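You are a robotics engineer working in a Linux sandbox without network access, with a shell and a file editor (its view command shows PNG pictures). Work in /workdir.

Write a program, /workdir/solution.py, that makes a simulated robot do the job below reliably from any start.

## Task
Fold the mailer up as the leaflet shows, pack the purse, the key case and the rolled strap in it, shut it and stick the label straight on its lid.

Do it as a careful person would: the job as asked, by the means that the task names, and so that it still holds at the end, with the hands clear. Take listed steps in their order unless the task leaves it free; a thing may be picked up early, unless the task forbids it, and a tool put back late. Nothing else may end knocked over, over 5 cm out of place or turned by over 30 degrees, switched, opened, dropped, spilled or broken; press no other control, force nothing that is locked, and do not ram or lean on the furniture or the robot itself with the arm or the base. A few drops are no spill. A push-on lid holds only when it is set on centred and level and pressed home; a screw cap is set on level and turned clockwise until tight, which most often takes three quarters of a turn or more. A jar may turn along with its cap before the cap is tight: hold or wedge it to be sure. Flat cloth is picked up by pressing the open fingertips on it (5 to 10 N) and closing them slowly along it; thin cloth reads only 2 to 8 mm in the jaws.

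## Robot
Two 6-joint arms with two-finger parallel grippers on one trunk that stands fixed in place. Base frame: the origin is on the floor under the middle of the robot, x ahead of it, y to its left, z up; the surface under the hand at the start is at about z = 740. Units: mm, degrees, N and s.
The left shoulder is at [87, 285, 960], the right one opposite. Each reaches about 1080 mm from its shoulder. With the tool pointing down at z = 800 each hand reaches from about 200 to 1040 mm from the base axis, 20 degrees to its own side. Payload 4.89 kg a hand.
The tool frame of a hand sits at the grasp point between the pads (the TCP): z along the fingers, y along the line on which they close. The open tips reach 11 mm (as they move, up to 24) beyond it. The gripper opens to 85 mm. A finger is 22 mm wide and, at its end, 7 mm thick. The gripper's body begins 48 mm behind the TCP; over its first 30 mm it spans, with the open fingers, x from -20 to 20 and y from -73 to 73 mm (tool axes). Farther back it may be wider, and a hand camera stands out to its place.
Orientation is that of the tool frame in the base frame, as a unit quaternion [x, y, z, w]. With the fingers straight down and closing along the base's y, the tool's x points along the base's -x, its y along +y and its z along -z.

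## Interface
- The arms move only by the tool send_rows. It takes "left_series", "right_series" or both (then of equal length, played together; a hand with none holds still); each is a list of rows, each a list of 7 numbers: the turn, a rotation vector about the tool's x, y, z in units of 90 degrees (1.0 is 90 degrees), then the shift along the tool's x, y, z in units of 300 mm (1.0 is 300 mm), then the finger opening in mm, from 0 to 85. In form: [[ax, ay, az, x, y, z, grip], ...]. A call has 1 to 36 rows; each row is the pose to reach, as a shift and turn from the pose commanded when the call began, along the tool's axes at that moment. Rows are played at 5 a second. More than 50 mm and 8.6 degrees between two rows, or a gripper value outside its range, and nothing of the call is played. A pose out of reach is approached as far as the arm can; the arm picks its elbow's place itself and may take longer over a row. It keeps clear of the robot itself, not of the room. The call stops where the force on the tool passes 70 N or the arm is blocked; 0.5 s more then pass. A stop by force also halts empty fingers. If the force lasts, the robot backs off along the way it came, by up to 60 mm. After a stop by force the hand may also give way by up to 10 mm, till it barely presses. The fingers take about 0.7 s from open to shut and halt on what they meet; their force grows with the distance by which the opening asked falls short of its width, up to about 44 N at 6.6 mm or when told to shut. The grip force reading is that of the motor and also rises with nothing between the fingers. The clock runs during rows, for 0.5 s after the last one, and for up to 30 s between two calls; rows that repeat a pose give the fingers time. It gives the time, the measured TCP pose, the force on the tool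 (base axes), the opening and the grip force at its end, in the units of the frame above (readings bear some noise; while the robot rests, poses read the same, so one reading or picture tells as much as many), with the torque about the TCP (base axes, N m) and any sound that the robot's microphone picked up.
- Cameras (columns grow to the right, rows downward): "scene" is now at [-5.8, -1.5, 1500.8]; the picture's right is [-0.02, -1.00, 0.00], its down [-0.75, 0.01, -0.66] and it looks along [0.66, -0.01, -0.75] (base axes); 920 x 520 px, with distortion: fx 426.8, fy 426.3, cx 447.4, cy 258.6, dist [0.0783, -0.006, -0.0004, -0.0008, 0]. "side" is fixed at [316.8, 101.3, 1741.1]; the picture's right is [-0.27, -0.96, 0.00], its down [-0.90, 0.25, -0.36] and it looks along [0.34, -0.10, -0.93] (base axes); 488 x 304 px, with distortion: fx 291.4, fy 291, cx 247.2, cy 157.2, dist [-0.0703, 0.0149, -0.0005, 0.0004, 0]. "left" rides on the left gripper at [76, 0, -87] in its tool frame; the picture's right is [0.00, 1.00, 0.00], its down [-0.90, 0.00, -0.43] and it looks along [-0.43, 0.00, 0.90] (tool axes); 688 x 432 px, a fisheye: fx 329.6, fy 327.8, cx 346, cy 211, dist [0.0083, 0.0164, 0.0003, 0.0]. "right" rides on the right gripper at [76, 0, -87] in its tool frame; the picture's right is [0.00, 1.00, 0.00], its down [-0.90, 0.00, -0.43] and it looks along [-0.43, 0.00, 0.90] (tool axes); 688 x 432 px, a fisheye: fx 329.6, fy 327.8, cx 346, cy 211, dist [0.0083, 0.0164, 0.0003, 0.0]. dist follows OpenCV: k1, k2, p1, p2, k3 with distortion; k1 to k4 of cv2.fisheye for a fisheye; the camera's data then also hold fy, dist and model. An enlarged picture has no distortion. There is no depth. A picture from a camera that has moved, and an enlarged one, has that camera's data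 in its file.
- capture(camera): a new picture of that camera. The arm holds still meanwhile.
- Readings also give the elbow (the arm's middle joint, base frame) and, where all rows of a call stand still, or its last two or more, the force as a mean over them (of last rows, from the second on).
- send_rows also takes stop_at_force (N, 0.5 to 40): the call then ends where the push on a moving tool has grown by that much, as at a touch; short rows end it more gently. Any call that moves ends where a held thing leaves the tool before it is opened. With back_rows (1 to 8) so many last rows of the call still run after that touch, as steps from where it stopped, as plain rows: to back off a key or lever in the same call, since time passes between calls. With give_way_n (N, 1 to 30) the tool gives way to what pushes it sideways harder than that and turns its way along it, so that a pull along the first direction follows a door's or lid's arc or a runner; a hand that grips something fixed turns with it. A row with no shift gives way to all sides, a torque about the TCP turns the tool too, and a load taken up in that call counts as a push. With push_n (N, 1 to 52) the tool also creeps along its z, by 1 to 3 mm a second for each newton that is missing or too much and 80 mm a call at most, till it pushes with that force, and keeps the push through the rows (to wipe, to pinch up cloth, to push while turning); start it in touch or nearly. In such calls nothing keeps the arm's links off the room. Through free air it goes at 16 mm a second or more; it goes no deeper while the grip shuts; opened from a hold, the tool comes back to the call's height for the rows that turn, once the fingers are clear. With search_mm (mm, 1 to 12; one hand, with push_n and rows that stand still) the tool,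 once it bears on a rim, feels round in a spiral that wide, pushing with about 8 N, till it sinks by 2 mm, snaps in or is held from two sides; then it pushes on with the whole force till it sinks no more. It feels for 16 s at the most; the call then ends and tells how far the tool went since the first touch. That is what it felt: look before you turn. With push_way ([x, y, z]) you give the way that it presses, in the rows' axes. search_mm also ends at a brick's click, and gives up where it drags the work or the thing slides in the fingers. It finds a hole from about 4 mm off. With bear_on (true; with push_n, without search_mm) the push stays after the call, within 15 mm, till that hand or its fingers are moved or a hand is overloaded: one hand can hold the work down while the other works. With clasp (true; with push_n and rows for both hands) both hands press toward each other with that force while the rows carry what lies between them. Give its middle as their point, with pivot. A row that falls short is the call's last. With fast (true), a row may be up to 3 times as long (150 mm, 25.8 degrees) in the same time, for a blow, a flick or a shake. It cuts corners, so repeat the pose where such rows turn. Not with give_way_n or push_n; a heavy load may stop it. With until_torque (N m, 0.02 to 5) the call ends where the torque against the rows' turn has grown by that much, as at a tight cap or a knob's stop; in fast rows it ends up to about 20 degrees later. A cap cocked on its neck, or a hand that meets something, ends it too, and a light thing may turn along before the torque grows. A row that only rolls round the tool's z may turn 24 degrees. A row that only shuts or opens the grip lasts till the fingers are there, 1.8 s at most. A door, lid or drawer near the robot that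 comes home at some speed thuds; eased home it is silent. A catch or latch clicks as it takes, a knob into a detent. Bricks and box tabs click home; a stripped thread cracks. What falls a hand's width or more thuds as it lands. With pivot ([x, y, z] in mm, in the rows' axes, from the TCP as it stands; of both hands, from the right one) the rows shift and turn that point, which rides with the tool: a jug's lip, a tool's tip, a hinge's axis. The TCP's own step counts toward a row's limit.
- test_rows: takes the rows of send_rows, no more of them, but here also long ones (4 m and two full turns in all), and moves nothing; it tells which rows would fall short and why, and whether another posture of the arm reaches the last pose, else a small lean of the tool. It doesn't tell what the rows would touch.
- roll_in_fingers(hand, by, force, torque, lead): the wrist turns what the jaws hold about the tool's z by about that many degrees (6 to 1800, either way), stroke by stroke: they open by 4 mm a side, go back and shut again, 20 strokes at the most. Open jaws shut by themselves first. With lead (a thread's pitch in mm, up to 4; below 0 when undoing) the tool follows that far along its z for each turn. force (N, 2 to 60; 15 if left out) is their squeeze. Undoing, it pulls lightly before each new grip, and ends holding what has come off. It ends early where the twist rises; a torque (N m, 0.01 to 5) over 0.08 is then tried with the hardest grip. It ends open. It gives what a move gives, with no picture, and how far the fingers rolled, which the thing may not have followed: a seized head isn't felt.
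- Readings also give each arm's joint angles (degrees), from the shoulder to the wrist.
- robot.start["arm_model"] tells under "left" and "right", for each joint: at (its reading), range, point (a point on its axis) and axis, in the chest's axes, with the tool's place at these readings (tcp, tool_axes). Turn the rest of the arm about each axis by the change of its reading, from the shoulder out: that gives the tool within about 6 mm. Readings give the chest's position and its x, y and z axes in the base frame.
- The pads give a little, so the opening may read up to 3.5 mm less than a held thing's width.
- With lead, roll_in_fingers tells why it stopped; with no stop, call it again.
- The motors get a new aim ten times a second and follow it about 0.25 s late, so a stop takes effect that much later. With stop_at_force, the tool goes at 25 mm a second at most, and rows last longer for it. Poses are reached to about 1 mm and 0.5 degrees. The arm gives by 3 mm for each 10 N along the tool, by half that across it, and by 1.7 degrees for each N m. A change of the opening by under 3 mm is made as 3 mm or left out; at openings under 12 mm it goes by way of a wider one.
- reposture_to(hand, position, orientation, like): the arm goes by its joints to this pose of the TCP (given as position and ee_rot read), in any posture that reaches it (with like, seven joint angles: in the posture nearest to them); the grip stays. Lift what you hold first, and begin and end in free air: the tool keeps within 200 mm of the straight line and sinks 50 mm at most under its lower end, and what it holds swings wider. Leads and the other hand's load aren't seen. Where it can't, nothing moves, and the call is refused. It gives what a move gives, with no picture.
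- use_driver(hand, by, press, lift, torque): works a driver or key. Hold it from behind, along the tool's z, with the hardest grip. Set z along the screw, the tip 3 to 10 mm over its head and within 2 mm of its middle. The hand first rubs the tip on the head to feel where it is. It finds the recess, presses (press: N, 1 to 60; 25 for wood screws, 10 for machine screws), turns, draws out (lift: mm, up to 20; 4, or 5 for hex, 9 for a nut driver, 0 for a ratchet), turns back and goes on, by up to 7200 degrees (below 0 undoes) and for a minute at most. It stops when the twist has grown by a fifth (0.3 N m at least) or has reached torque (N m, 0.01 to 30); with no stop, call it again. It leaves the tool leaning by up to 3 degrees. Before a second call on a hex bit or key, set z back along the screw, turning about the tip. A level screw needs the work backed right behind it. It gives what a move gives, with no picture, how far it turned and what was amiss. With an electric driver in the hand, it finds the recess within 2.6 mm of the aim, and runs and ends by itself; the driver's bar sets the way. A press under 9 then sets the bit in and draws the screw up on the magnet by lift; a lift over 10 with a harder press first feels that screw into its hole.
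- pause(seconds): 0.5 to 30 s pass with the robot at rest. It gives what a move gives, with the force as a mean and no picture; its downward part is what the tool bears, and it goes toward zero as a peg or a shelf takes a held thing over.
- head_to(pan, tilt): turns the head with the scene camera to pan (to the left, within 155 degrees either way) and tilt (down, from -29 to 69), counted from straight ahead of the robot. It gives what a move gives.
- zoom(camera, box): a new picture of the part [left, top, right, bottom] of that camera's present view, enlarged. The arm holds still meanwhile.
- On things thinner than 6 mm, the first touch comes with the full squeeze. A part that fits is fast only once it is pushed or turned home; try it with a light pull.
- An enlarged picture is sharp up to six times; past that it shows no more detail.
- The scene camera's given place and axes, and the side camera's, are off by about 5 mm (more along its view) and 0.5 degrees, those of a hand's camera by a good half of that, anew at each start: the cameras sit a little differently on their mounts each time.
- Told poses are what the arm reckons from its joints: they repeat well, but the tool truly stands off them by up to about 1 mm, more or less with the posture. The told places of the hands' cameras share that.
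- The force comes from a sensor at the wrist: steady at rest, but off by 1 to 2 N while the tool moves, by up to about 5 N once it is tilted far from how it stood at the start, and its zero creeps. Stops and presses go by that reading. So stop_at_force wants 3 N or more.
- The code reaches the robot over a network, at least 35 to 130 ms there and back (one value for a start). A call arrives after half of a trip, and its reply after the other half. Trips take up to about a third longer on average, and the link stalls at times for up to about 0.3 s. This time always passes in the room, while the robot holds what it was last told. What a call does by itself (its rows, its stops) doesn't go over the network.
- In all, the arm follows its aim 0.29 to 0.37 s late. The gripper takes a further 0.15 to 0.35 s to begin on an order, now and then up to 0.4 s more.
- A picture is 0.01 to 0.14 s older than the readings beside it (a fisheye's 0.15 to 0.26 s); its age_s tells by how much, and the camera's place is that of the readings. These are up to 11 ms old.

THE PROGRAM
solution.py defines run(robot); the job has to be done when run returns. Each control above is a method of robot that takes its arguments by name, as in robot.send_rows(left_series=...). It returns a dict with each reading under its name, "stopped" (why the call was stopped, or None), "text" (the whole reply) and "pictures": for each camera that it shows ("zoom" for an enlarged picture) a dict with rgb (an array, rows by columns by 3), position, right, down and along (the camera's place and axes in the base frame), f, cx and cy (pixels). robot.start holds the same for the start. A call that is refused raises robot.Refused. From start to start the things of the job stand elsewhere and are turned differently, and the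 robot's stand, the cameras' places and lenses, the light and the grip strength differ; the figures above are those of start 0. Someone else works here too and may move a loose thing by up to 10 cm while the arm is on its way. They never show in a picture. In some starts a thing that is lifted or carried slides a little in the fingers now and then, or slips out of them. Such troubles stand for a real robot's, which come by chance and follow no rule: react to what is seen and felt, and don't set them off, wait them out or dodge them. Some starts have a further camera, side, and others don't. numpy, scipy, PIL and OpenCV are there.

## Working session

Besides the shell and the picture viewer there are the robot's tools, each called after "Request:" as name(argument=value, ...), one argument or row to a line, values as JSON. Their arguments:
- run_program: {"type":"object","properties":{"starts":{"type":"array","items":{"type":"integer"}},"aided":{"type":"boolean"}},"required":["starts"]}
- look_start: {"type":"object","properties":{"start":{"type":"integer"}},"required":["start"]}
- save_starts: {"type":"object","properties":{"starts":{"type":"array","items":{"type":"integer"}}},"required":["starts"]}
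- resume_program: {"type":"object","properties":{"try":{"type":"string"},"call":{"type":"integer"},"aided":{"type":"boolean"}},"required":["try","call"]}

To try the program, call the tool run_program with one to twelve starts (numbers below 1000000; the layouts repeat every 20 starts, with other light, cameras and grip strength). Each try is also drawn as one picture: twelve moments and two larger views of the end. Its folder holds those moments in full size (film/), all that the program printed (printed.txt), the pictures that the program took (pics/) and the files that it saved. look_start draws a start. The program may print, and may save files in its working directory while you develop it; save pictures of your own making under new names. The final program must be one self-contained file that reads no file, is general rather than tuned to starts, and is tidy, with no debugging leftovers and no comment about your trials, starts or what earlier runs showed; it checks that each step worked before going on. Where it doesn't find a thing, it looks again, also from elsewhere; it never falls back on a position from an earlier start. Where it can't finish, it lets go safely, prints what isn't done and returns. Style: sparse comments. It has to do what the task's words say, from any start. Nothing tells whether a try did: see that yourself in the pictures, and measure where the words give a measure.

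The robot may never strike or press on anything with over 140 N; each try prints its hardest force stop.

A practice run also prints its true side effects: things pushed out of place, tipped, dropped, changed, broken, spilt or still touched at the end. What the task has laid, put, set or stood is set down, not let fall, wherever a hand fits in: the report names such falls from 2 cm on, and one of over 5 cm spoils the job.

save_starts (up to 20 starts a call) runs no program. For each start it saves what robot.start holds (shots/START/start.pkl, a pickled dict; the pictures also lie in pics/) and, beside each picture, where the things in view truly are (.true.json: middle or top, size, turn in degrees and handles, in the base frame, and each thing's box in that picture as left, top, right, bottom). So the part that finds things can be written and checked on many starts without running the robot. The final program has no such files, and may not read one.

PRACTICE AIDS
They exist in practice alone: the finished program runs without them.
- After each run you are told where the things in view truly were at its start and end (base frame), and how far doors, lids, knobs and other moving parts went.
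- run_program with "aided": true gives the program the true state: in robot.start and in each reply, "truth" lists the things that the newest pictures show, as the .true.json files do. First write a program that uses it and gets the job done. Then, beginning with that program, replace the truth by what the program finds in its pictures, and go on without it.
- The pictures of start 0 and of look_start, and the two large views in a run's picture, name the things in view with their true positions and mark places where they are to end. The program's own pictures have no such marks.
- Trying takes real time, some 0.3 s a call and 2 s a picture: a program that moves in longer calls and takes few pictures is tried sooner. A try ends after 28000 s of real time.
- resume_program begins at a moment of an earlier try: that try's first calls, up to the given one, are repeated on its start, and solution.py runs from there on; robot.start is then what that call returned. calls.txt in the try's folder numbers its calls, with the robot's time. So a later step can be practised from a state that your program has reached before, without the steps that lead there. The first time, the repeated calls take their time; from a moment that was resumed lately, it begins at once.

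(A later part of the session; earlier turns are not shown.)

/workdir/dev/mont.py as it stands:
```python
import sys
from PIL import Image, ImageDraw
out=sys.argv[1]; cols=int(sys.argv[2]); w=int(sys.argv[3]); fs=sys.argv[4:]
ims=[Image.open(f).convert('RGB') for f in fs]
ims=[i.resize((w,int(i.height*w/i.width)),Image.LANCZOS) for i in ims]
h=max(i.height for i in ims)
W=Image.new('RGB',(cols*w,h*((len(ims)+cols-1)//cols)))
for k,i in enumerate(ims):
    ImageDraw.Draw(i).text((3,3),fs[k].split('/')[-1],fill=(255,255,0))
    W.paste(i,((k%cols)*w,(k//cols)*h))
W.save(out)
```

Request:
run_program(
  starts=[339000,350002,361004,372006,383008,394011,405014,416016,427017,438019],
  aided=false,
)

```text
start 339000: the program ran to its end; ended at 603 s after 254 calls; force stops 0; side effects: none; picture: runs/086_start339000/film.png
truly, at the start (base frame, mm): mailer middle [637.0, 42.0, 741.0], turned -81.0 degrees; purse middle [617.0, 347.0, 758.0], turned -77.0 degrees; mailer inside top [641.0, 43.0, 743.0], turned -81.0 degrees; key case middle [702.0, 357.0, 758.0], turned -88.0 degrees; rolled strap middle [786.0, 366.0, 759.0], turned 97.0 degrees; label middle [633.0, -272.0, 815.0], turned -82.0 degrees; mailer right front ear middle [575.0, -82.0, 741.0], turned to -0.0 degrees (shut 90.0, open 0.0); order board middle [702.0, 357.0, 744.0], turned -83.0 degrees; mailer front wall middle [557.0, 30.0, 741.0], turned to -0.0 degrees (shut 90.0, open 0.0); mailer right outer wall middle [655.0, -77.0, 741.0], turned to -0.0 degrees (shut 90.0, open 0.0); mailer left inner wall middle [610.0, 222.0, 741.0], turned to 0.0 degrees (shut 90.0, open 0.0); mailer right wall top middle [660.0, -108.0, 741.0], turned to 0.0 degrees (shut 90.0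, open 0.0); mailer right inner wall middle [665.0, -138.0, 741.0], turned to 0.0 degrees (shut 90.0, open 0.0); mailer left wall top middle [614.0, 192.0, 741.0], turned to 0.0 degrees (shut 90.0, open 0.0); mailer left outer wall middle [619.0, 162.0, 741.0], turned to -0.0 degrees (shut 90.0, open 0.0); mailer right back ear middle [734.0, -58.0, 741.0], turned to 0.0 degrees (shut 90.0, open 0.0)
truly, at the end (base frame, mm): mailer middle [595.0, 7.0, 741.0], turned -90.0 degrees; purse middle [582.0, 48.0, 752.0], turned 0.0 degrees; mailer inside top [599.0, 7.0, 743.0], turned -90.0 degrees; key case middle [630.0, 6.0, 752.0], turned -90.0 degrees; rolled strap middle [577.0, -27.0, 753.0], turned 96.0 degrees; label middle [593.0, -14.0, 796.0], turned -90.0 degrees; label feeder middle [692.0, -263.0, 777.0], turned -82.0 degrees; order board middle [702.0, 357.0, 744.0], turned -83.0 degrees; mailer left wall top middle [595.0, 97.0, 796.0], turned to 93.0 degrees (shut 90.0, open 0.0); mailer right wall top middle [594.0, -83.0, 796.0], turned to 92.4 degrees (shut 90.0, open 0.0); mailer left outer wall middle [595.0, 101.0, 769.0], turned to 89.5 degrees (shut 90.0, open 0.0); mailer left front ear middle [564.0, 98.0, 768.0], turned to 89.5 degrees (shut 90.0, open 0.0)
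truly, parts that move: mailer right front ear turns from 90 (shut) to 0 (open) degrees: -0 at the start, -22.5 to 90 on the way, 89.5 at the end; mailer front wall turns from 90 (shut) to 0 (open) degrees: -0 at the start, -0 to 144.3 on the way, 89.4 at the end; mailer right outer wall turns from 90 (shut) to 0 (open) degrees: -0 at the start, -0 to 90.4 on the way, 89.5 at the end; mailer left inner wall turns from 90 (shut) to 0 (open) degrees: 0 at the start, 0 to 110.7 on the way, 86.3 at the end; mailer right wall top turns from 90 (shut) to 0 (open) degrees: 0 at the start, 0 to 93.9 on the way, 92.4 at the end; mailer right inner wall turns from 90 (shut) to 0 (open) degrees: 0 at the start, 0 to 110 on the way, 86.9 at the end; mailer left wall top turns from 90 (shut) to 0 (open) degrees: 0 at the start, -0.7 to 96.7 on the way, 93 at the end; mailer left outer wall turns from 90 (shut) to 0 (open) degrees: -0 at the start, -0 to 90.4 on the way, 89.5 at the end
The mailer is folded, packed, shut and labelled.

start 350002: the program ran to its end; ended at 589 s after 253 calls; force stops 0; side effects: none; picture: runs/086_start350002/film.png
truly, at the start (base frame, mm): mailer middle [637.0, -108.0, 741.0], turned -124.0 degrees; purse middle [776.0, 301.0, 758.0], turned 106.0 degrees; mailer inside top [641.0, -111.0, 743.0], turned -124.0 degrees; key case middle [693.0, 287.0, 758.0], turned 95.0 degrees; rolled strap middle [609.0, 272.0, 759.0], turned -80.0 degrees; label middle [649.0, -373.0, 815.0], turned -119.0 degrees; order board middle [693.0, 287.0, 744.0], turned 100.0 degrees; mailer right wall top middle [552.0, -234.0, 741.0], turned to 0.0 degrees (shut 90.0, open 0.0); mailer right outer wall middle [569.0, -209.0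, 741.0], turned to -0.0 degrees (shut 90.0, open 0.0); mailer right front ear middle [507.0, -157.0, 741.0], turned to -0.0 degrees (shut 90.0, open 0.0); mailer right inner wall middle [535.0, -259.0, 741.0], turned to 0.0 degrees (shut 90.0, open 0.0); flannel middle [846.0, 495.0, 761.0], its own corners [[867.0, 484.0, 741.0], [771.0, 517.0, 741.0], [902.0, 422.0, 769.0], [976.0, 438.0, 745.0]], 25% lying open; mailer right back ear middle [640.0, -247.0, 741.0], turned to 0.0 degrees (shut 90.0, open 0.0); mailer front wall middle [570.0, -63.0, 741.0], turned to 0.0 degrees (shut 90.0, open 0.0); mailer left inner wall middle [739.0, 42.0, 741.0], turned to 0.0 degrees (shut 90.0, open 0.0); mailer left front ear middle [635.0, 30.0, 741.0], turned to -0.0 degrees (shut 90.0, open 0.0)
truly, at the end (base frame, mm): mailer middle [551.0, 4.0, 741.0], turned -90.0 degrees; purse middle [537.0, 42.0, 752.0], turned 180.0 degrees; mailer inside top [555.0, 4.0, 743.0], turned -90.0 degrees; key case middle [586.0, 2.0, 752.0], turned 90.0 degrees; rolled strap middle [535.0, -32.0, 753.0], turned -80.0 degrees; label middle [552.0, -17.0, 796.0], turned -90.0 degrees; label feeder middle [702.0, -402.0, 777.0], turned -119.0 degrees; order board middle [693.0, 287.0, 744.0], turned 100.0 degrees; mailer left wall top middle [551.0, 94.0, 796.0], turned to 92.9 degrees (shut 90.0, open 0.0); mailer right wall top middle [550.0, -86.0, 796.0], turned to 92.9 degrees (shut 90.0, open 0.0); mailer left outer wall middle [551.0, 98.0, 769.0], turned to 89.5 degrees (shut 90.0, open 0.0); flannel middle [846.0, 495.0, 761.0], its own corners [[867.0, 484.0, 741.0], [771.0, 517.0, 741.0], [902.0, 422.0, 769.0], [976.0, 438.0, 745.0]], 25% lying open; mailer left front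 ear middle [520.0, 94.0, 768.0], turned to 89.5 degrees (shut 90.0, open 0.0); mailer left inner wall middle [551.0, 91.0, 769.0], turned to 86.4 degrees (shut 90.0, open 0.0); mailer right outer wall middle [550.0, -89.0, 769.0], turned to 89.5 degrees (shut 90.0, open 0.0)
truly, parts that move: mailer right wall top turns from 90 (shut) to 0 (open) degrees: 0 at the start, 0 to 94.4 on the way, 92.9 at the end; mailer right outer wall turns from 90 (shut) to 0 (open) degrees: -0 at the start, -0 to 90.3 on the way, 89.5 at the end; mailer right front ear turns from 90 (shut) to 0 (open) degrees: -0 at the start, -21.5 to 89.8 on the way, 89.5 at the end; mailer right inner wall turns from 90 (shut) to 0 (open) degrees: 0 at the start, 0 to 109.7 on the way, 86.4 at the end; mailer right back ear turns from 90 (shut) to 0 (open) degrees: 0 at the start, -31.7 to 89.8 on the way, 89.5 at the end; mailer front wall turns from 90 (shut) to 0 (open) degrees: 0 at the start, 0 to 143.9 on the way, 89.4 at the end; mailer left inner wall turns from 90 (shut) to 0 (open) degrees: 0 at the start, 0 to 100.9 on the way, 86.4 at the end; mailer left front ear turns from 90 (shut) to 0 (open) degrees: -0 at the start, -21.5 to 90 on the way, 89.5 at the end
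The mailer is folded, packed, shut and labelled.

start 361004: the program ran to its end; ended at 625 s after 252 calls; force stops 0; side effects: none; picture: runs/086_start361004/film.png
truly, at the start (base frame, mm): mailer middle [619.0, 61.0, 741.0], turned -128.0 degrees; purse middle [660.0, 383.0, 758.0], turned -84.0 degrees; mailer inside top [622.0, 58.0, 743.0], turned -128.0 degrees; key case middle [745.0, 384.0, 758.0], turned -95.0 degrees; rolled strap middle [830.0, 385.0, 759.0], turned 90.0 degrees; label middle [576.0, -242.0, 815.0], turned -90.0 degrees; mailer right inner wall middle [507.0, -83.0, 741.0], turned to 0.0 degrees (shut 90.0, open 0.0); mailer right wall top middle [525.0, -59.0, 741.0], turned to 0.0 degrees (shut 90.0, open 0.0); mailer right back ear middle [612.0, -78.0, 741.0], turned to 0.0 degrees (shut 90.0, open 0.0); mailer right outer wall middle [544.0, -35.0, 741.0], turned to -0.0 degrees (shut 90.0, open 0.0); label feeder middle [636.0, -241.0, 777.0], turned -90.0 degrees; mailer right lid wing middle [684.0, -119.0, 741.0], turned to 0.0 degrees (shut 90.0, open 0.0); mailer right front ear middle [486.0, 20.0, 741.0], turned to -0.0 degrees (shut 90.0, open 0.0); mailer back wall middle [683.0, 11.0, 741.0], turned to -0.0 degrees (shut 90.0, open 0.0); mailer lid middle [746.0, -38.0, 741.0], turned to -0.0 degrees (shut 90.0, open 0.0); mailer front wall middle [554.0, 111.0, 741.0], turned to 0.0 degrees (shut 90.0, open 0.0)
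truly, at the end (base frame, mm): mailer middle [501.0, 7.0, 741.0], turned -90.0 degrees; purse middle [486.0, 45.0, 752.0], turned 0.0 degrees; mailer inside top [505.0, 7.0, 743.0], turned -90.0 degrees; key case middle [536.0, 6.0, 752.0], turned -90.0 degrees; rolled strap middle [486.0, -29.0, 753.0], turned 90.0 degrees; label middle [502.0, -13.0, 796.0], turned -90.0 degrees; label feeder middle [636.0, -241.0, 777.0], turned -90.0 degrees; order board middle [745.0, 384.0, 744.0], turned -90.0 degrees; mailer left wall top middle [501.0, 97.0, 796.0], turned to 92.8 degrees (shut 90.0, open 0.0); mailer right wall top middle [501.0, -84.0, 796.0], turned to 92.9 degrees (shut 90.0, open 0.0); flannel middle [796.0, 595.0, 761.0], its own corners [[817.0, 584.0, 741.0], [721.0, 617.0, 741.0], [852.0, 522.0, 769.0], [926.0, 538.0, 745.0]], 25% lying open; mailer left outer wall middle [501.0, 100.0, 769.0], turned to 89.5 degrees (shut 90.0, open 0.0); mailer left back ear middle [531.0, 97.0, 767.0], turned to 89.5 degrees (shut 90.0, open 0.0); mailer left inner wall middle [501.0, 93.0, 769.0], turned to 86.4 degrees (shut 90.0, open 0.0); mailer left lid wing middle [502.0, 87.0, 774.0], turned to 94.8 degrees (shut 90.0, open 0.0)
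truly, parts that move: mailer right inner wall turns from 90 (shut) to 0 (open) degrees: 0 at the start, 0 to 103.1 on the way, 86.4 at the end; mailer right wall top turns from 90 (shut) to 0 (open) degrees: 0 at the start, 0 to 94.5 on the way, 92.9 at the end; mailer right back ear turns from 90 (shut) to 0 (open) degrees: 0 at the start, -27.8 to 90.2 on the way, 89.5 at the end; mailer right outer wall turns from 90 (shut) to 0 (open) degrees: -0 at the start, -0 to 90.5 on the way, 89.5 at the end; mailer right lid wing turns from 90 (shut) to 0 (open) degrees: 0 at the start, 0 to 164 on the way, 95 at the end; mailer right front ear turns from 90 (shut) to 0 (open) degrees: -0 at the start, -21.8 to 90.4 on the way, 89.5 at the end; mailer back wall turns from 90 (shut) to 0 (open) degrees: -0 at the start, -0 to 148.1 on the way, 91 at the end; mailer lid turns from 90 (shut) to 0 (open) degrees: -0 at the start, -4.1 to 91.5 on the way, 91.5 at the end
The mailer is folded, packed, shut and labelled.

start 372006: the program ran to its end; ended at 604 s after 249 calls; force stops 0; side effects: none; picture: runs/086_start372006/film.png
truly, at the start (base frame, mm): mailer middle [594.0, 2.0, 741.0], turned -100.0 degrees; purse middle [576.0, 299.0, 758.0], turned -83.0 degrees; mailer inside top [598.0, 2.0, 743.0], turned -100.0 degrees; key case middle [661.0, 301.0, 758.0], turned -94.0 degrees; rolled strap middle [746.0, 303.0, 759.0], turned 91.0 degrees; label middle [705.0, -266.0, 815.0], turned -110.0 degrees; mailer right inner wall middle [563.0, -177.0, 741.0], turned to 0.0 degrees (shut 90.0, open 0.0); mailer right wall top middle [569.0, -147.0, 741.0], turned to 0.0 degrees (shut 90.0, open 0.0); mailer right back ear middle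 [654.0, -123.0, 741.0], turned to 0.0 degrees (shut 90.0, open 0.0); mailer right outer wall middle [574.0, -117.0, 741.0], turned to -0.0 degrees (shut 90.0, open 0.0); label feeder middle [762.0, -286.0, 777.0], turned -110.0 degrees; mailer right lid wing middle [737.0, -125.0, 741.0], turned to 0.0 degrees (shut 90.0, open 0.0); order board middle [661.0, 301.0, 744.0], turned -89.0 degrees; mailer right front ear middle [496.0, -96.0, 741.0], turned to -0.0 degrees (shut 90.0, open 0.0); mailer back wall middle [674.0, -11.0, 741.0], turned to -0.0 degrees (shut 90.0, open 0.0); mailer lid middle [753.0, -25.0, 741.0], turned to -0.0 degrees (shut 90.0, open 0.0)
truly, at the end (base frame, mm): mailer middle [547.0, 7.0, 741.0], turned -90.0 degrees; purse middle [530.0, 46.0, 752.0], turned 0.0 degrees; mailer inside top [551.0, 7.0, 743.0], turned -90.0 degrees; key case middle [582.0, 6.0, 752.0], turned -90.0 degrees; rolled strap middle [531.0, -27.0, 753.0], turned 90.0 degrees; label middle [546.0, -13.0, 796.0], turned -90.0 degrees; order board middle [661.0, 301.0, 744.0], turned -89.0 degrees; label feeder middle [762.0, -286.0, 777.0], turned -110.0 degrees; mailer left wall top middle [548.0, 98.0, 796.0], turned to 92.4 degrees (shut 90.0, open 0.0); mailer right wall top middle [547.0, -83.0, 796.0], turned to 92.3 degrees (shut 90.0, open 0.0); mailer left outer wall middle [548.0, 101.0, 769.0], turned to 89.5 degrees (shut 90.0, open 0.0); mailer left front ear middle [517.0, 98.0, 768.0], turned to 89.5 degrees (shut 90.0, open 0.0); mailer left inner wall middle [548.0, 94.0, 769.0], turned to 86.8 degrees (shut 90.0, open 0.0); mailer left back ear middle [578.0, 97.0, 767.0], turned to 89.5 degrees (shut 90.0, open 0.0); mailer left lid wing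 middle [548.0, 88.0, 774.0], turned to 93.7 degrees (shut 90.0, open 0.0)
truly, parts that move: mailer right inner wall turns from 90 (shut) to 0 (open) degrees: 0 at the start, 0 to 110.8 on the way, 86.9 at the end; mailer right wall top turns from 90 (shut) to 0 (open) degrees: 0 at the start, 0 to 94 on the way, 92.3 at the end; mailer right back ear turns from 90 (shut) to 0 (open) degrees: 0 at the start, -27.8 to 89.8 on the way, 89.5 at the end; mailer right outer wall turns from 90 (shut) to 0 (open) degrees: -0 at the start, -0 to 90.4 on the way, 89.5 at the end; mailer right lid wing turns from 90 (shut) to 0 (open) degrees: 0 at the start, 0 to 162.3 on the way, 94 at the end; mailer right front ear turns from 90 (shut) to 0 (open) degrees: -0 at the start, -19.1 to 89.8 on the way, 89.5 at the end; mailer back wall turns from 90 (shut) to 0 (open) degrees: -0 at the start, -0 to 148.1 on the way, 91 at the end; mailer lid turns from 90 (shut) to 0 (open) degrees: -0 at the start, -4 to 91.5 on the way, 91.5 at the end
The mailer is folded, packed, shut and labelled.

start 383008: the program ran to its end; ended at 642 s after 255 calls; force stops 0; side effects: none; picture: runs/086_start383008/film.png
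truly, at the start (base frame, mm): mailer middle [672.0, -119.0, 741.0], turned -95.0 degrees; purse middle [753.0, 270.0, 758.0], turned -90.0 degrees; mailer inside top [676.0, -120.0, 743.0], turned -95.0 degrees; key case middle [837.0, 261.0, 758.0], turned -101.0 degrees; rolled strap middle [922.0, 252.0, 759.0], turned 84.0 degrees; label middle [773.0, -427.0, 815.0], turned -102.0 degrees; mailer right inner wall middle [657.0, -301.0, 741.0], turned to 0.0 degrees (shut 90.0, open 0.0); mailer right wall top middle [659.0, -271.0, 741.0], turned to 0.0 degrees (shut 90.0, open 0.0); mailer right outer wall middle [662.0, -240.0, 741.0], turned to -0.0 degrees (shut 90.0, open 0.0); mailer right front ear middle [583.0, -225.0, 741.0], turned to -0.0 degrees (shut 90.0, open 0.0); mailer right back ear middle [742.0, -239.0, 741.0], turned to 0.0 degrees (shut 90.0, open 0.0); label feeder middle [832.0, -439.0, 777.0], turned -102.0 degrees; mailer right lid wing middle [825.0, -235.0, 741.0], turned to 0.0 degrees (shut 90.0, open 0.0); mailer front wall middle [591.0, -112.0, 741.0], turned to -0.0 degrees (shut 90.0, open 0.0); mailer back wall middle [754.0, -126.0, 741.0], turned to -0.0 degrees (shut 90.0, open 0.0); mailer lid middle [833.0, -133.0, 741.0], turned to -0.0 degrees (shut 90.0, open 0.0)
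truly, at the end (base frame, mm): mailer middle [653.0, 6.0, 741.0], turned -91.0 degrees; purse middle [637.0, 46.0, 752.0], turned 180.0 degrees; mailer inside top [657.0, 6.0, 743.0], turned -91.0 degrees; key case middle [688.0, 6.0, 752.0], turned -90.0 degrees; rolled strap middle [637.0, -29.0, 753.0], turned 83.0 degrees; label middle [653.0, -14.0, 796.0], turned -90.0 degrees; label feeder middle [832.0, -439.0, 777.0], turned -102.0 degrees; mailer left wall top middle [654.0, 96.0, 796.0], turned to 92.5 degrees (shut 90.0, open 0.0); mailer right wall top middle [652.0, -84.0, 796.0], turned to 92.0 degrees (shut 90.0, open 0.0)
truly, parts that move: mailer right inner wall turns from 90 (shut) to 0 (open) degrees: 0 at the start, 0 to 110.1 on the way, 87.3 at the end; mailer right wall top turns from 90 (shut) to 0 (open) degrees: 0 at the start, 0 to 93.6 on the way, 92 at the end; mailer right outer wall turns from 90 (shut) to 0 (open) degrees: -0 at the start, -0 to 90.4 on the way, 89.5 at the end; mailer right front ear turns from 90 (shut) to 0 (open) degrees: -0 at the start, -23.8 to 90 on the way, 89.5 at the end; mailer right back ear turns from 90 (shut) to 0 (open) degrees: 0 at the start, -31 to 90 on the way, 89.5 at the end; mailer right lid wing turns from 90 (shut) to 0 (open) degrees: 0 at the start, 0 to 165.2 on the way, 95.5 at the end; mailer front wall turns from 90 (shut) to 0 (open) degrees: -0 at the start, -0 to 144.8 on the way, 89.4 at the end; mailer back wall turns from 90 (shut) to 0 (open) degrees: -0 at the start, -0 to 148.9 on the way, 91 at the end
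The mailer is folded, packed, shut and labelled.

start 394011: the program ran to its end; ended at 441 s after 184 calls; force stops 1, the hardest at 73 N; side effects: none; picture: runs/086_start394011/film.png
truly, at the start (base frame, mm): mailer middle [639.0, 181.0, 741.0], turned -127.0 degrees; purse middle [747.0, 443.0, 758.0], turned 96.0 degrees; mailer inside top [642.0, 179.0, 743.0], turned -127.0 degrees; key case middle [662.0, 443.0, 758.0], turned 85.0 degrees; rolled strap middle [577.0, 444.0, 759.0], turned -90.0 degrees; label middle [596.0, -219.0, 815.0], turned -103.0 degrees; order board middle [662.0, 443.0, 744.0], turned 90.0 degrees; mailer right inner wall middle [530.0, 35.0, 741.0], turned to 0.0 degrees (shut 90.0, open 0.0); label feeder middle [655.0, -232.0, 777.0], turned -103.0 degrees; mailer right wall top middle [548.0, 59.0, 741.0], turned to 0.0 degrees (shut 90.0, open 0.0); mailer right back ear middle [635.0, 42.0, 741.0], turned to 0.0 degrees (shut 90.0, open 0.0); mailer left front ear middle [642.0, 320.0, 741.0], turned to -0.0 degrees (shut 90.0, open 0.0); mailer right outer wall middle [566.0, 84.0, 741.0], turned to -0.0 degrees (shut 90.0, open 0.0); mailer right lid wing middle [708.0, 2.0, 741.0], turned to 0.0 degrees (shut 90.0, open 0.0); mailer front wall middle [574.0, 229.0, 741.0], turned to 0.0 degrees (shut 90.0, open 0.0); mailer right front ear middle [506.0, 138.0, 741.0], turned to -0.0 degrees (shut 90.0, open 0.0)
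truly, at the end (base frame, mm): mailer middle [517.0, 90.0, 741.0], turned -89.0 degrees; purse middle [747.0, 443.0, 758.0], turned 96.0 degrees; mailer inside top [521.0, 90.0, 743.0], turned -89.0 degrees; key case middle [662.0, 443.0, 758.0], turned 85.0 degrees; rolled strap middle [577.0, 444.0, 759.0], turned -90.0 degrees; label middle [596.0, -219.0, 815.0], turned -103.0 degrees; mailer left lid wing middle [583.0, 193.0, 849.0], turned to 0.5 degrees (shut 90.0, open 0.0); mailer left inner wall middle [515.0, 255.0, 794.0], turned to 1.1 degrees (shut 90.0, open 0.0); order board middle [662.0, 443.0, 744.0], turned 90.0 degrees; mailer left wall top middle [515.0, 231.0, 775.0], turned to 1.0 degrees (shut 90.0, open 0.0); mailer tuck flap middle [595.0, 91.0, 924.0], turned to 0.1 degrees (shut 90.0, open 0.0); label feeder middle [655.0, -232.0, 777.0], turned -103.0 degrees; mailer left outer wall middle [515.0, 206.0, 757.0], turned to 35.2 degrees (shut 90.0, open 0.0); mailer left back ear middle [549.0, 182.0, 770.0], turned to 85.7 degrees (shut 90.0, open 0.0); mailer left front ear middle [483.0, 182.0, 769.0], turned to 83.6 degrees (shut 90.0, open 0.0); mailer lid middle [584.0, 91.0, 848.0], turned to -0.9 degrees (shut 90.0, open 0.0)
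truly, parts that move: mailer right inner wall turns from 90 (shut) to 0 (open) degrees: 0 at the start, -30.4 to 118.1 on the way, 4.6 at the end; mailer right wall top turns from 90 (shut) to 0 (open) degrees: 0 at the start, 0 to 154.5 on the way, 87.4 at the end; mailer right back ear turns from 90 (shut) to 0 (open) degrees: 0 at the start, -27.3 to 90.5 on the way, 66.3 at the end; mailer left front ear turns from 90 (shut) to 0 (open) degrees: -0 at the start, -22.9 to 87.7 on the way, 83.6 at the end; mailer right outer wall turns from 90 (shut) to 0 (open) degrees: -0 at the start, -5.3 to 90.4 on the way, 6 at the end; mailer right lid wing turns from 90 (shut) to 0 (open) degrees: 0 at the start, 0 to 0.1 on the way, 0.1 at the end; mailer front wall turns from 90 (shut) to 0 (open) degrees: 0 at the start, 0 to 144.5 on the way, 86.2 at the end; mailer right front ear turns from 90 (shut) to 0 (open) degrees: -0 at the start, -22.9 to 89.9 on the way, 57.5 at the end
Trying to roll in the right side: the tabs haven't clicked home
Trying to roll in the right side: row 1 steps farther than a row can; nothing moved
Trying to roll in the right side: stopped in row 10 (right hand): the force on the tool passed its limit at 73 N (the readings are from after the stop); the commanded pose is now the measured one
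Trying to roll in the right side: the tabs haven't clicked home
Not done: roll in the right side, roll in the left side, move the box back from the edge, pack the purse, pack the key case, pack the rolled strap, fold the tuck flap, fold the right wing, fold the left wing, shut the lid, lay the label on the lid, rub the label down

start 405014: the program ran to its end; ended at 167 s after 101 calls; force stops 1, the hardest at 70 N; side effects: none; picture: runs/086_start405014/film.png
truly, at the start (base frame, mm): mailer middle [684.0, 69.0, 741.0], turned -105.0 degrees; purse middle [702.0, 385.0, 758.0], turned -81.0 degrees; mailer inside top [688.0, 68.0, 743.0], turned -105.0 degrees; key case middle [787.0, 389.0, 758.0], turned -92.0 degrees; rolled strap middle [872.0, 394.0, 759.0], turned 93.0 degrees; label middle [752.0, -240.0, 815.0], turned -94.0 degrees; mailer right inner wall middle [636.0, -106.0, 741.0], turned to 0.0 degrees (shut 90.0, open 0.0); mailer right wall top middle [644.0, -77.0, 741.0], turned to 0.0 degrees (shut 90.0, open 0.0); mailer right front ear middle [577.0, -19.0, 741.0], turned to -0.0 degrees (shut 90.0, open 0.0); mailer left front ear middle [637.0, 200.0, 741.0], turned to -0.0 degrees (shut 90.0, open 0.0); mailer right outer wall middle [652.0, -47.0, 741.0], turned to -0.0 degrees (shut 90.0, open 0.0); mailer left inner wall middle [733.0, 245.0, 741.0], turned to 0.0 degrees (shut 90.0, open 0.0); mailer left wall top middle [725.0, 216.0, 741.0], turned to 0.0 degrees (shut 90.0, open 0.0); mailer right back ear middle [731.0, -61.0, 741.0], turned to 0.0 degrees (shut 90.0, open 0.0); mailer left outer wall middle [717.0, 186.0, 741.0], turned to -0.0 degrees (shut 90.0, open 0.0); order board middle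 [787.0, 389.0, 744.0], turned -87.0 degrees
truly, at the end (base frame, mm): mailer middle [699.0, 66.0, 771.0], turned -84.0 degrees; purse middle [702.0, 385.0, 758.0], turned -81.0 degrees; mailer inside top [704.0, 67.0, 770.0], turned -84.0 degrees; key case middle [787.0, 389.0, 758.0], turned -92.0 degrees; rolled strap middle [872.0, 394.0, 759.0], turned 93.0 degrees; label middle [752.0, -240.0, 815.0], turned -94.0 degrees; mailer left front ear middle [647.0, 175.0, 826.0], turned to -1.0 degrees (shut 90.0, open 0.0); mailer left inner wall middle [680.0, 247.0, 771.0], turned to -0.2 degrees (shut 90.0, open 0.0); mailer left wall top middle [683.0, 217.0, 771.0], turned to 0.1 degrees (shut 90.0, open 0.0); mailer left outer wall middle [687.0, 187.0, 771.0], turned to 0.2 degrees (shut 90.0, open 0.0); order board middle [787.0, 389.0, 744.0], turned -87.0 degrees; label feeder middle [811.0, -244.0, 777.0], turned -94.0 degrees
truly, parts that move: mailer right inner wall turns from 90 (shut) to 0 (open) degrees: 0 at the start, 0 to 0 on the way, -0 at the end; mailer right wall top turns from 90 (shut) to 0 (open) degrees: 0 at the start, 0 to 0.5 on the way, 0.4 at the end; mailer right front ear turns from 90 (shut) to 0 (open) degrees: -0 at the start, -1 to 0.1 on the way, -1 at the end; mailer left front ear turns from 90 (shut) to 0 (open) degrees: -0 at the start, -1 to 0.1 on the way, -1 at the end; mailer right outer wall turns from 90 (shut) to 0 (open) degrees: -0 at the start, -0 to 0.5 on the way, 0.3 at the end; mailer left inner wall turns from 90 (shut) to 0 (open) degrees: 0 at the start, -0.2 to 0 on the way, -0.2 at the end; mailer left wall top turns from 90 (shut) to 0 (open) degrees: 0 at the start, 0 to 0.4 on the way, 0.1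 at the end; mailer right back ear turns from 90 (shut) to 0 (open) degrees: 0 at the start, 0 to 0.1 on the way, 0.1 at the end
Trying to fold up the front wall: stopped in row 21 (left hand): the force on the tool passed its limit at 70 N (the readings are from after the stop); the commanded pose is now the measured one
Trying to fold up the front wall: the mailer is nowhere to be seen
Trying to fold up the front wall: the mailer is nowhere to be seen
Trying to fold up the front wall: the mailer is nowhere to be seen
Not done: fold up the front wall, fold up the back wall, fold in the right front ear, fold in the right back ear, fold in the left front ear, fold in the left back ear, stand the back wall upright, raise the left side, raise the right side, roll in the right side, roll in the left side, move the box back from the edge, pack the purse, pack the key case, pack the rolled strap, fold the tuck flap, fold the right wing, fold the left wing, shut the lid, lay the label on the lid, rub the label down

start 416016: the program ran to its end; ended at 611 s after 252 calls; force stops 0; side effects: none; picture: runs/086_start416016/film.png
truly, at the start (base frame, mm): mailer middle [500.0, -76.0, 741.0], turned -103.0 degrees; purse middle [466.0, 251.0, 758.0], turned -67.0 degrees; mailer inside top [504.0, -77.0, 743.0], turned -103.0 degrees; key case middle [547.0, 275.0, 758.0], turned -78.0 degrees; rolled strap middle [628.0, 300.0, 759.0], turned 107.0 degrees; label middle [593.0, -388.0, 815.0], turned -91.0 degrees; mailer right back ear middle [552.0, -205.0, 741.0], turned to 0.0 degrees (shut 90.0, open 0.0); mailer back wall middle [580.0, -94.0, 741.0], turned to -0.0 degrees (shut 90.0, open 0.0); mailer right outer wall middle [472.0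, -193.0, 741.0], turned to -0.0 degrees (shut 90.0, open 0.0); mailer right wall top middle [465.0, -223.0, 741.0], turned to 0.0 degrees (shut 90.0, open 0.0); mailer right lid wing middle [635.0, -212.0, 741.0], turned to 0.0 degrees (shut 90.0, open 0.0); mailer lid middle [657.0, -113.0, 741.0], turned to -0.0 degrees (shut 90.0, open 0.0); mailer right inner wall middle [458.0, -253.0, 741.0], turned to 0.0 degrees (shut 90.0, open 0.0); order board middle [547.0, 275.0, 744.0], turned -73.0 degrees; mailer right front ear middle [396.0, -168.0, 741.0], turned to -0.0 degrees (shut 90.0, open 0.0); mailer front wall middle [421.0, -57.0, 741.0], turned to 0.0 degrees (shut 90.0, open 0.0)
truly, at the end (base frame, mm): mailer middle [494.0, 8.0, 741.0], turned -90.0 degrees; purse middle [475.0, 45.0, 752.0], turned 0.0 degrees; mailer inside top [498.0, 8.0, 743.0], turned -90.0 degrees; key case middle [527.0, 8.0, 752.0], turned -90.0 degrees; rolled strap middle [477.0, -26.0, 753.0], turned 107.0 degrees; label middle [492.0, -12.0, 796.0], turned -90.0 degrees; label feeder middle [653.0, -389.0, 777.0], turned -91.0 degrees; order board middle [547.0, 275.0, 744.0], turned -73.0 degrees; flannel middle [746.0, 495.0, 761.0], its own corners [[767.0, 484.0, 741.0], [671.0, 517.0, 741.0], [802.0, 422.0, 769.0], [876.0, 438.0, 745.0]], 25% lying open; mailer left wall top middle [493.0, 98.0, 796.0], turned to 93.2 degrees (shut 90.0, open 0.0); mailer right wall top middle [494.0, -82.0, 796.0], turned to 92.5 degrees (shut 90.0, open 0.0); mailer left outer wall middle [493.0, 101.0, 769.0], turned to 89.5 degrees (shut 90.0, open 0.0); mailer left back ear middle [523.0, 98.0, 767.0], turned to 89.5 degrees (shut 90.0, open 0.0); mailer left inner wall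 middle [493.0, 94.0, 769.0], turned to 86.1 degrees (shut 90.0, open 0.0); mailer left lid wing middle [494.0, 88.0, 774.0], turned to 94.4 degrees (shut 90.0, open 0.0)
truly, parts that move: mailer right back ear turns from 90 (shut) to 0 (open) degrees: 0 at the start, -32.7 to 90 on the way, 89.5 at the end; mailer back wall turns from 90 (shut) to 0 (open) degrees: -0 at the start, -0 to 149.3 on the way, 91 at the end; mailer right outer wall turns from 90 (shut) to 0 (open) degrees: -0 at the start, -0 to 90.4 on the way, 89.5 at the end; mailer right wall top turns from 90 (shut) to 0 (open) degrees: 0 at the start, 0 to 94 on the way, 92.5 at the end; mailer right lid wing turns from 90 (shut) to 0 (open) degrees: 0 at the start, 0 to 163.2 on the way, 94.6 at the end; mailer lid turns from 90 (shut) to 0 (open) degrees: -0 at the start, -4 to 91.5 on the way, 91.5 at the end; mailer right inner wall turns from 90 (shut) to 0 (open) degrees: 0 at the start, -0.1 to 109 on the way, 86.7 at the end; mailer right front ear turns from 90 (shut) to 0 (open) degrees: -0 at the start, -21.5 to 90 on the way, 89.5 at the end
The mailer is folded, packed, shut and labelled.

start 427017: the program ran to its end; ended at 600 s after 243 calls; force stops 0; side effects: none; picture: runs/086_start427017/film.png
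truly, at the start (base frame, mm): mailer middle [621.0, -69.0, 741.0], turned -94.0 degrees; purse middle [830.0, 273.0, 758.0], turned 99.0 degrees; mailer inside top [625.0, -70.0, 743.0], turned -94.0 degrees; key case middle [745.0, 269.0, 758.0], turned 88.0 degrees; rolled strap middle [660.0, 264.0, 759.0], turned -87.0 degrees; label middle [707.0, -266.0, 815.0], turned -120.0 degrees; mailer right front ear middle [532.0, -177.0, 741.0], turned to -0.0 degrees (shut 90.0, open 0.0); mailer right wall top middle [610.0, -221.0, 741.0], turned to 0.0 degrees (shut 90.0, open 0.0); mailer right outer wall middle [612.0, -190.0, 741.0], turned to -0.0 degrees (shut 90.0, open 0.0); mailer right inner wall middle [607.0, -251.0, 741.0], turned to 0.0 degrees (shut 90.0, open 0.0); mailer right back ear middle [692.0, -188.0, 741.0], turned to 0.0 degrees (shut 90.0, open 0.0); mailer front wall middle [540.0, -63.0, 741.0], turned to 0.0 degrees (shut 90.0, open 0.0); label feeder middle [759.0, -296.0, 777.0], turned -120.0 degrees; mailer back wall middle [702.0, -75.0, 741.0], turned to -0.0 degrees (shut 90.0, open 0.0); order board middle [745.0, 269.0, 744.0], turned 93.0 degrees; mailer right lid wing middle [775.0, -183.0, 741.0], turned to 0.0 degrees (shut 90.0, open 0.0)
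truly, at the end (base frame, mm): mailer middle [556.0, 5.0, 741.0], turned -89.0 degrees; purse middle [539.0, 44.0, 752.0], turned -179.0 degrees; mailer inside top [560.0, 5.0, 743.0], turned -89.0 degrees; key case middle [591.0, 6.0, 752.0], turned 91.0 degrees; rolled strap middle [537.0, -30.0, 753.0], turned -87.0 degrees; label middle [557.0, -15.0, 796.0], turned -89.0 degrees; label feeder middle [759.0, -296.0, 777.0], turned -120.0 degrees; order board middle [745.0, 269.0, 744.0], turned 93.0 degrees; mailer left wall top middle [554.0, 95.0, 796.0], turned to 92.5 degrees (shut 90.0, open 0.0); mailer right wall top middle [557.0, -85.0, 796.0], turned to 92.7 degrees (shut 90.0, open 0.0); mailer left outer wall middle [554.0, 99.0, 769.0], turned to 89.5 degrees (shut 90.0, open 0.0); flannel middle [846.0, 495.0, 761.0], its own corners [[867.0, 484.0, 741.0], [771.0, 517.0, 741.0], [902.0, 422.0, 769.0], [976.0, 438.0, 745.0]], 25% lying open; mailer left front ear middle [524.0, 95.0, 768.0], turned to 89.5 degrees (shut 90.0, open 0.0); mailer left inner wall middle [554.0, 92.0, 769.0], turned to 86.7 degrees (shut 90.0, open 0.0); mailer left back ear middle [584.0, 96.0, 767.0], turned to 89.5 degrees (shut 90.0, open 0.0); mailer left lid wing middle [555.0, 86.0, 774.0], turned to 93.9 degrees (shut 90.0, open 0.0)
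truly, parts that move: mailer right front ear turns from 90 (shut) to 0 (open) degrees: -0 at the start, -22.4 to 90 on the way, 89.5 at the end; mailer right wall top turns from 90 (shut) to 0 (open) degrees: 0 at the start, 0 to 94.2 on the way, 92.7 at the end; mailer right outer wall turns from 90 (shut) to 0 (open) degrees: -0 at the start, -0 to 90.4 on the way, 89.5 at the end; mailer right inner wall turns from 90 (shut) to 0 (open) degrees: 0 at the start, -0.1 to 101.1 on the way, 86.6 at the end; mailer right back ear turns from 90 (shut) to 0 (open) degrees: 0 at the start, -39.3 to 90 on the way, 89.5 at the end; mailer front wall turns from 90 (shut) to 0 (open) degrees: 0 at the start, 0 to 144.3 on the way, 89.4 at the end; mailer back wall turns from 90 (shut) to 0 (open) degrees: -0 at the start, -0 to 150.9 on the way, 91 at the end; mailer right lid wing turns from 90 (shut) to 0 (open) degrees: 0 at the start, 0 to 164.1 on the way, 94.8 at the end
The mailer is folded, packed, shut and labelled.

start 438019: the program ran to its end; ended at 630 s after 259 calls; force stops 0; side effects: none; picture: runs/086_start438019/film.png
truly, at the start (base frame, mm): mailer middle [697.0, -22.0, 741.0], turned -123.0 degrees; purse middle [722.0, 445.0, 758.0], turned 176.0 degrees; mailer inside top [700.0, -24.0, 743.0], turned -123.0 degrees; key case middle [707.0, 361.0, 758.0], turned 165.0 degrees; rolled strap middle [692.0, 278.0, 759.0], turned -10.0 degrees; label middle [666.0, -299.0, 815.0], turned -126.0 degrees; label feeder middle [715.0, -335.0, 777.0], turned -126.0 degrees; mailer right inner wall middle [598.0, -175.0, 741.0], turned to 0.0 degrees (shut 90.0, open 0.0); mailer right wall top middle [614.0, -150.0,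 741.0], turned to 0.0 degrees (shut 90.0, open 0.0); mailer right back ear middle [702.0, -161.0, 741.0], turned to 0.0 degrees (shut 90.0, open 0.0); mailer right outer wall middle [631.0, -124.0, 741.0], turned to -0.0 degrees (shut 90.0, open 0.0); order board middle [707.0, 361.0, 744.0], turned 170.0 degrees; mailer right lid wing middle [778.0, -196.0, 741.0], turned to 0.0 degrees (shut 90.0, open 0.0); mailer right front ear middle [568.0, -74.0, 741.0], turned to -0.0 degrees (shut 90.0, open 0.0); mailer left front ear middle [691.0, 117.0, 741.0], turned to -0.0 degrees (shut 90.0, open 0.0); mailer back wall middle [765.0, -67.0, 741.0], turned to -0.0 degrees (shut 90.0, open 0.0)
truly, at the end (base frame, mm): mailer middle [595.0, 9.0, 741.0], turned -90.0 degrees; purse middle [580.0, 49.0, 752.0], turned -180.0 degrees; mailer inside top [599.0, 9.0, 743.0], turned -90.0 degrees; key case middle [630.0, 8.0, 752.0], turned 90.0 degrees; rolled strap middle [578.0, -28.0, 753.0], turned -12.0 degrees; label middle [594.0, -12.0, 796.0], turned -91.0 degrees; label feeder middle [715.0, -335.0, 777.0], turned -126.0 degrees; order board middle [707.0, 361.0, 744.0], turned 170.0 degrees; mailer left wall top middle [595.0, 99.0, 796.0], turned to 92.5 degrees (shut 90.0, open 0.0); mailer right wall top middle [595.0, -82.0, 796.0], turned to 92.8 degrees (shut 90.0, open 0.0); mailer left outer wall middle [595.0, 102.0, 769.0], turned to 89.5 degrees (shut 90.0, open 0.0); mailer left front ear middle [565.0, 99.0, 768.0], turned to 89.5 degrees (shut 90.0, open 0.0); mailer left inner wall middle [595.0, 95.0, 769.0], turned to 86.7 degrees (shut 90.0, open 0.0); mailer left lid wing middle [596.0, 89.0, 774.0], turned to 94.2 degrees (shut 90.0,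 open 0.0)
truly, parts that move: mailer right inner wall turns from 90 (shut) to 0 (open) degrees: 0 at the start, 0 to 109.7 on the way, 86.4 at the end; mailer right wall top turns from 90 (shut) to 0 (open) degrees: 0 at the start, 0 to 94.4 on the way, 92.8 at the end; mailer right back ear turns from 90 (shut) to 0 (open) degrees: 0 at the start, -28.4 to 90 on the way, 89.5 at the end; mailer right outer wall turns from 90 (shut) to 0 (open) degrees: -0 at the start, -0 to 90.4 on the way, 89.5 at the end; mailer right lid wing turns from 90 (shut) to 0 (open) degrees: 0 at the start, 0 to 163.3 on the way, 94.3 at the end; mailer right front ear turns from 90 (shut) to 0 (open) degrees: -0 at the start, -22 to 90 on the way, 89.5 at the end; mailer left front ear turns from 90 (shut) to 0 (open) degrees: -0 at the start, -22 to 90 on the way, 89.5 at the end; mailer back wall turns from 90 (shut) to 0 (open) degrees: -0 at the start, -0 to 148.3 on the way, 91 at the end
The mailer is folded, packed, shut and labelled.
```

```bash
cd /workdir; sed -n 28,75p runs/086_start405014/calls.txt | tr '\n' ';'; echo; ls runs/086_start405014/pics/*.png | sed 's/.*\///' | tr '\n' ' '; ls runs/086_start405014/film; cd runs/086_start405014/pics; python3 ../../../dev/mont.py /workdir/pics/m.png 4 480 $(ls *zoom.png | tail -n +8 | head -8) $(ls *scene.png | tail -n 4|head -1)
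```

```text
28 43.6 s capture;29 46.8 s send_rows;30 46.8 s zoom;31 49.0 s send_rows;32 50.6 s send_rows;33 52.7 s send_rows;34 53.9 s send_rows;35 54.0 s zoom;36 55.4 s send_rows;37 55.4 s zoom;38 57.6 s send_rows;39 59.2 s send_rows;40 60.7 s send_rows;41 61.9 s send_rows;42 61.9 s zoom;43 64.5 s send_rows;44 68.3 s send_rows;45 70.2 s send_rows;46 76.5 s send_rows;47 78.3 s send_rows;48 83.6 s send_rows;49 85.4 s send_rows;50 87.1 s send_rows;51 89.6 s send_rows;52 89.7 s zoom;53 92.7 s send_rows;54 95.1 s send_rows;55 96.9 s send_rows;56 102.0 s send_rows;57 103.0 s send_rows;58 104.4 s send_rows;59 108.5 s send_rows;60 109.3 s send_rows;61 110.6 s send_rows;62 110.6 s capture;63 113.8 s send_rows;64 113.9 s capture;65 114.7 s send_rows;66 117.2 s send_rows;67 120.4 s send_rows;68 120.5 s capture;69 121.3 s send_rows;70 123.8 s send_rows;71 125.4 s send_rows;72 126.2 s send_rows;73 127.7 s send_rows;74 128.5 s send_rows;75 129.7 s send_rows;
000_left.png 000_right.png 000_scene.png 000_side.png 003_scene.png 004_scene.png 005_zoom.png 008_zoom.png 011_zoom.png 016_zoom.png 019_zoom.png 022_scene.png 023_zoom.png 026_scene.png 027_zoom.png 028_scene.png 029_scene.png 030_scene.png 031_scene.png 032_scene.png 034_zoom.png 040_zoom.png 043_zoom.png 049_zoom.png 063_zoom.png 076_scene.png 078_left.png 083_right.png 092_scene.png 094_left.png 099_right.png 108_scene.png 110_left.png 115_right.png 00_0s.png
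01_10s.png
02_32s.png
03_43s.png
04_43s.png
05_55s.png
06_68s.png
07_90s.png
08_109s.png
09_124s.png
10_147s.png
11_167s.png
```

View /workdir/pics/m.png

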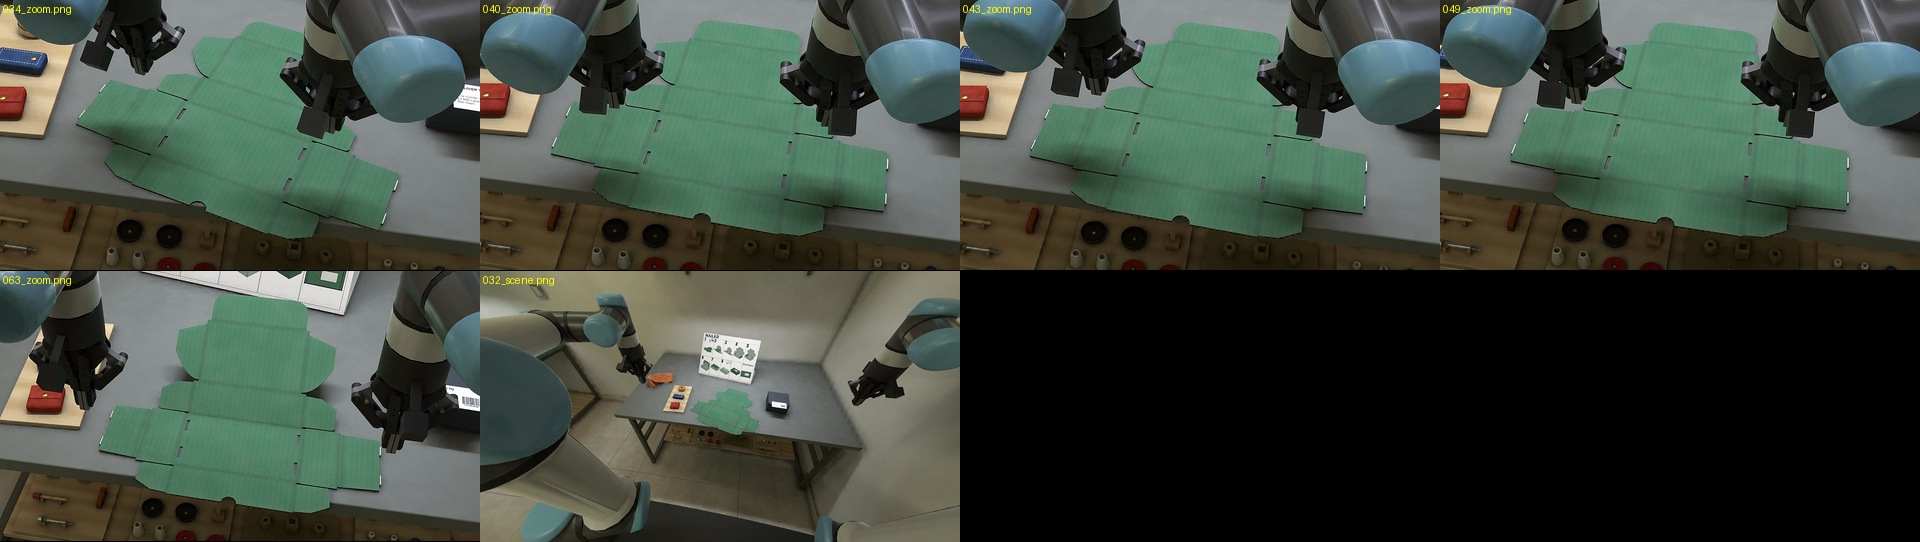

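```bash
cd /workdir/runs/086_start405014 && python3 ../../dev/mont.py /workdir/pics/m.png 2 920 film/08_109s.png pics/076_scene.png pics/078_left.png pics/083_right.png; cd ../086_start394011; awk '$2>225' calls.txt | head -80 | tr '\n' ';'; ls pics/*.png | sed 's/.*\///' | tail -n 45 | tr '\n' ' '; ls film
```

```text
87 231.0 s send_rows;88 232.6 s send_rows;89 232.7 s zoom;90 239.4 s send_rows;91 239.5 s zoom;92 242.5 s send_rows;93 242.6 s zoom;94 250.9 s send_rows;95 251.0 s zoom;96 253.2 s send_rows;97 258.6 s send_rows;98 258.7 s zoom;99 264.7 s send_rows;100 272.2 s send_rows;101 272.3 s zoom;102 278.6 s send_rows;103 282.5 s send_rows;104 284.9 s send_rows;105 287.4 s send_rows;106 290.1 s send_rows;107 292.3 s send_rows;108 293.6 s send_rows;109 300.4 s send_rows;110 302.2 s send_rows;111 304.4 s send_rows;112 305.5 s send_rows;113 307.1 s send_rows;114 310.7 s send_rows;115 311.7 s send_rows;116 313.0 s send_rows;117 313.1 s capture;118 313.9 s zoom;119 315.2 s capture;120 315.6 s capture;121 315.9 s capture;122 316.1 s capture;123 316.4 s capture;124 318.6 s send_rows;125 318.7 s zoom;126 324.9 s send_rows;127 331.4 s send_rows;128 334.7 s send_rows;129 336.9 s send_rows;130 338.0 s send_rows;131 340.0 s send_rows;132 341.1 s send_rows;133 342.7 s send_rows;134 346.1 s send_rows;135 347.1 s send_rows;136 348.4 s send_rows;137 348.5 s capture;138 349.2 s zoom;139 350.3 s zoom;140 351.3 s capture;141 351.6 s capture;142 351.8 s capture;143 352.0 s capture;144 352.3 s capture;145 354.4 s send_rows;146 354.5 s zoom;147 360.7 s send_rows;148 362.1 s send_rows;149 362.2 s zoom;150 369.6 s send_rows;151 373.6 s send_rows;152 376.4 s send_rows;153 378.9 s send_rows;154 380.8 s send_rows;155 382.8 s send_rows;156 384.0 s send_rows;157 385.6 s send_rows;158 388.9 s send_rows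;159 389.9 s send_rows;160 391.2 s send_rows;161 391.3 s capture;162 392.3 s zoom;163 393.4 s zoom;164 394.8 s capture;165 395.2 s capture;166 395.4 s capture;056_zoom.png 058_zoom.png 064_zoom.png 075_zoom.png 087_zoom.png 089_zoom.png 093_zoom.png 096_zoom.png 098_zoom.png 102_zoom.png 105_zoom.png 109_zoom.png 113_zoom.png 115_zoom.png 117_zoom.png 120_zoom.png 123_zoom.png 127_zoom.png 145_scene.png 146_zoom.png 147_scene.png 148_scene.png 149_scene.png 150_scene.png 151_scene.png 153_zoom.png 167_scene.png 168_zoom.png 169_zoom.png 170_scene.png 171_scene.png 172_scene.png 173_scene.png 174_scene.png 176_zoom.png 179_zoom.png 192_scene.png 193_zoom.png 194_zoom.png 195_scene.png 196_scene.png 197_scene.png 198_scene.png 199_scene.png 201_zoom.png 00_0s.png
01_33s.png
02_46s.png
03_87s.png
04_144s.png
05_214s.png
06_316s.png
07_351s.png
08_352s.png
09_395s.png
10_396s.png
11_441s.png
```

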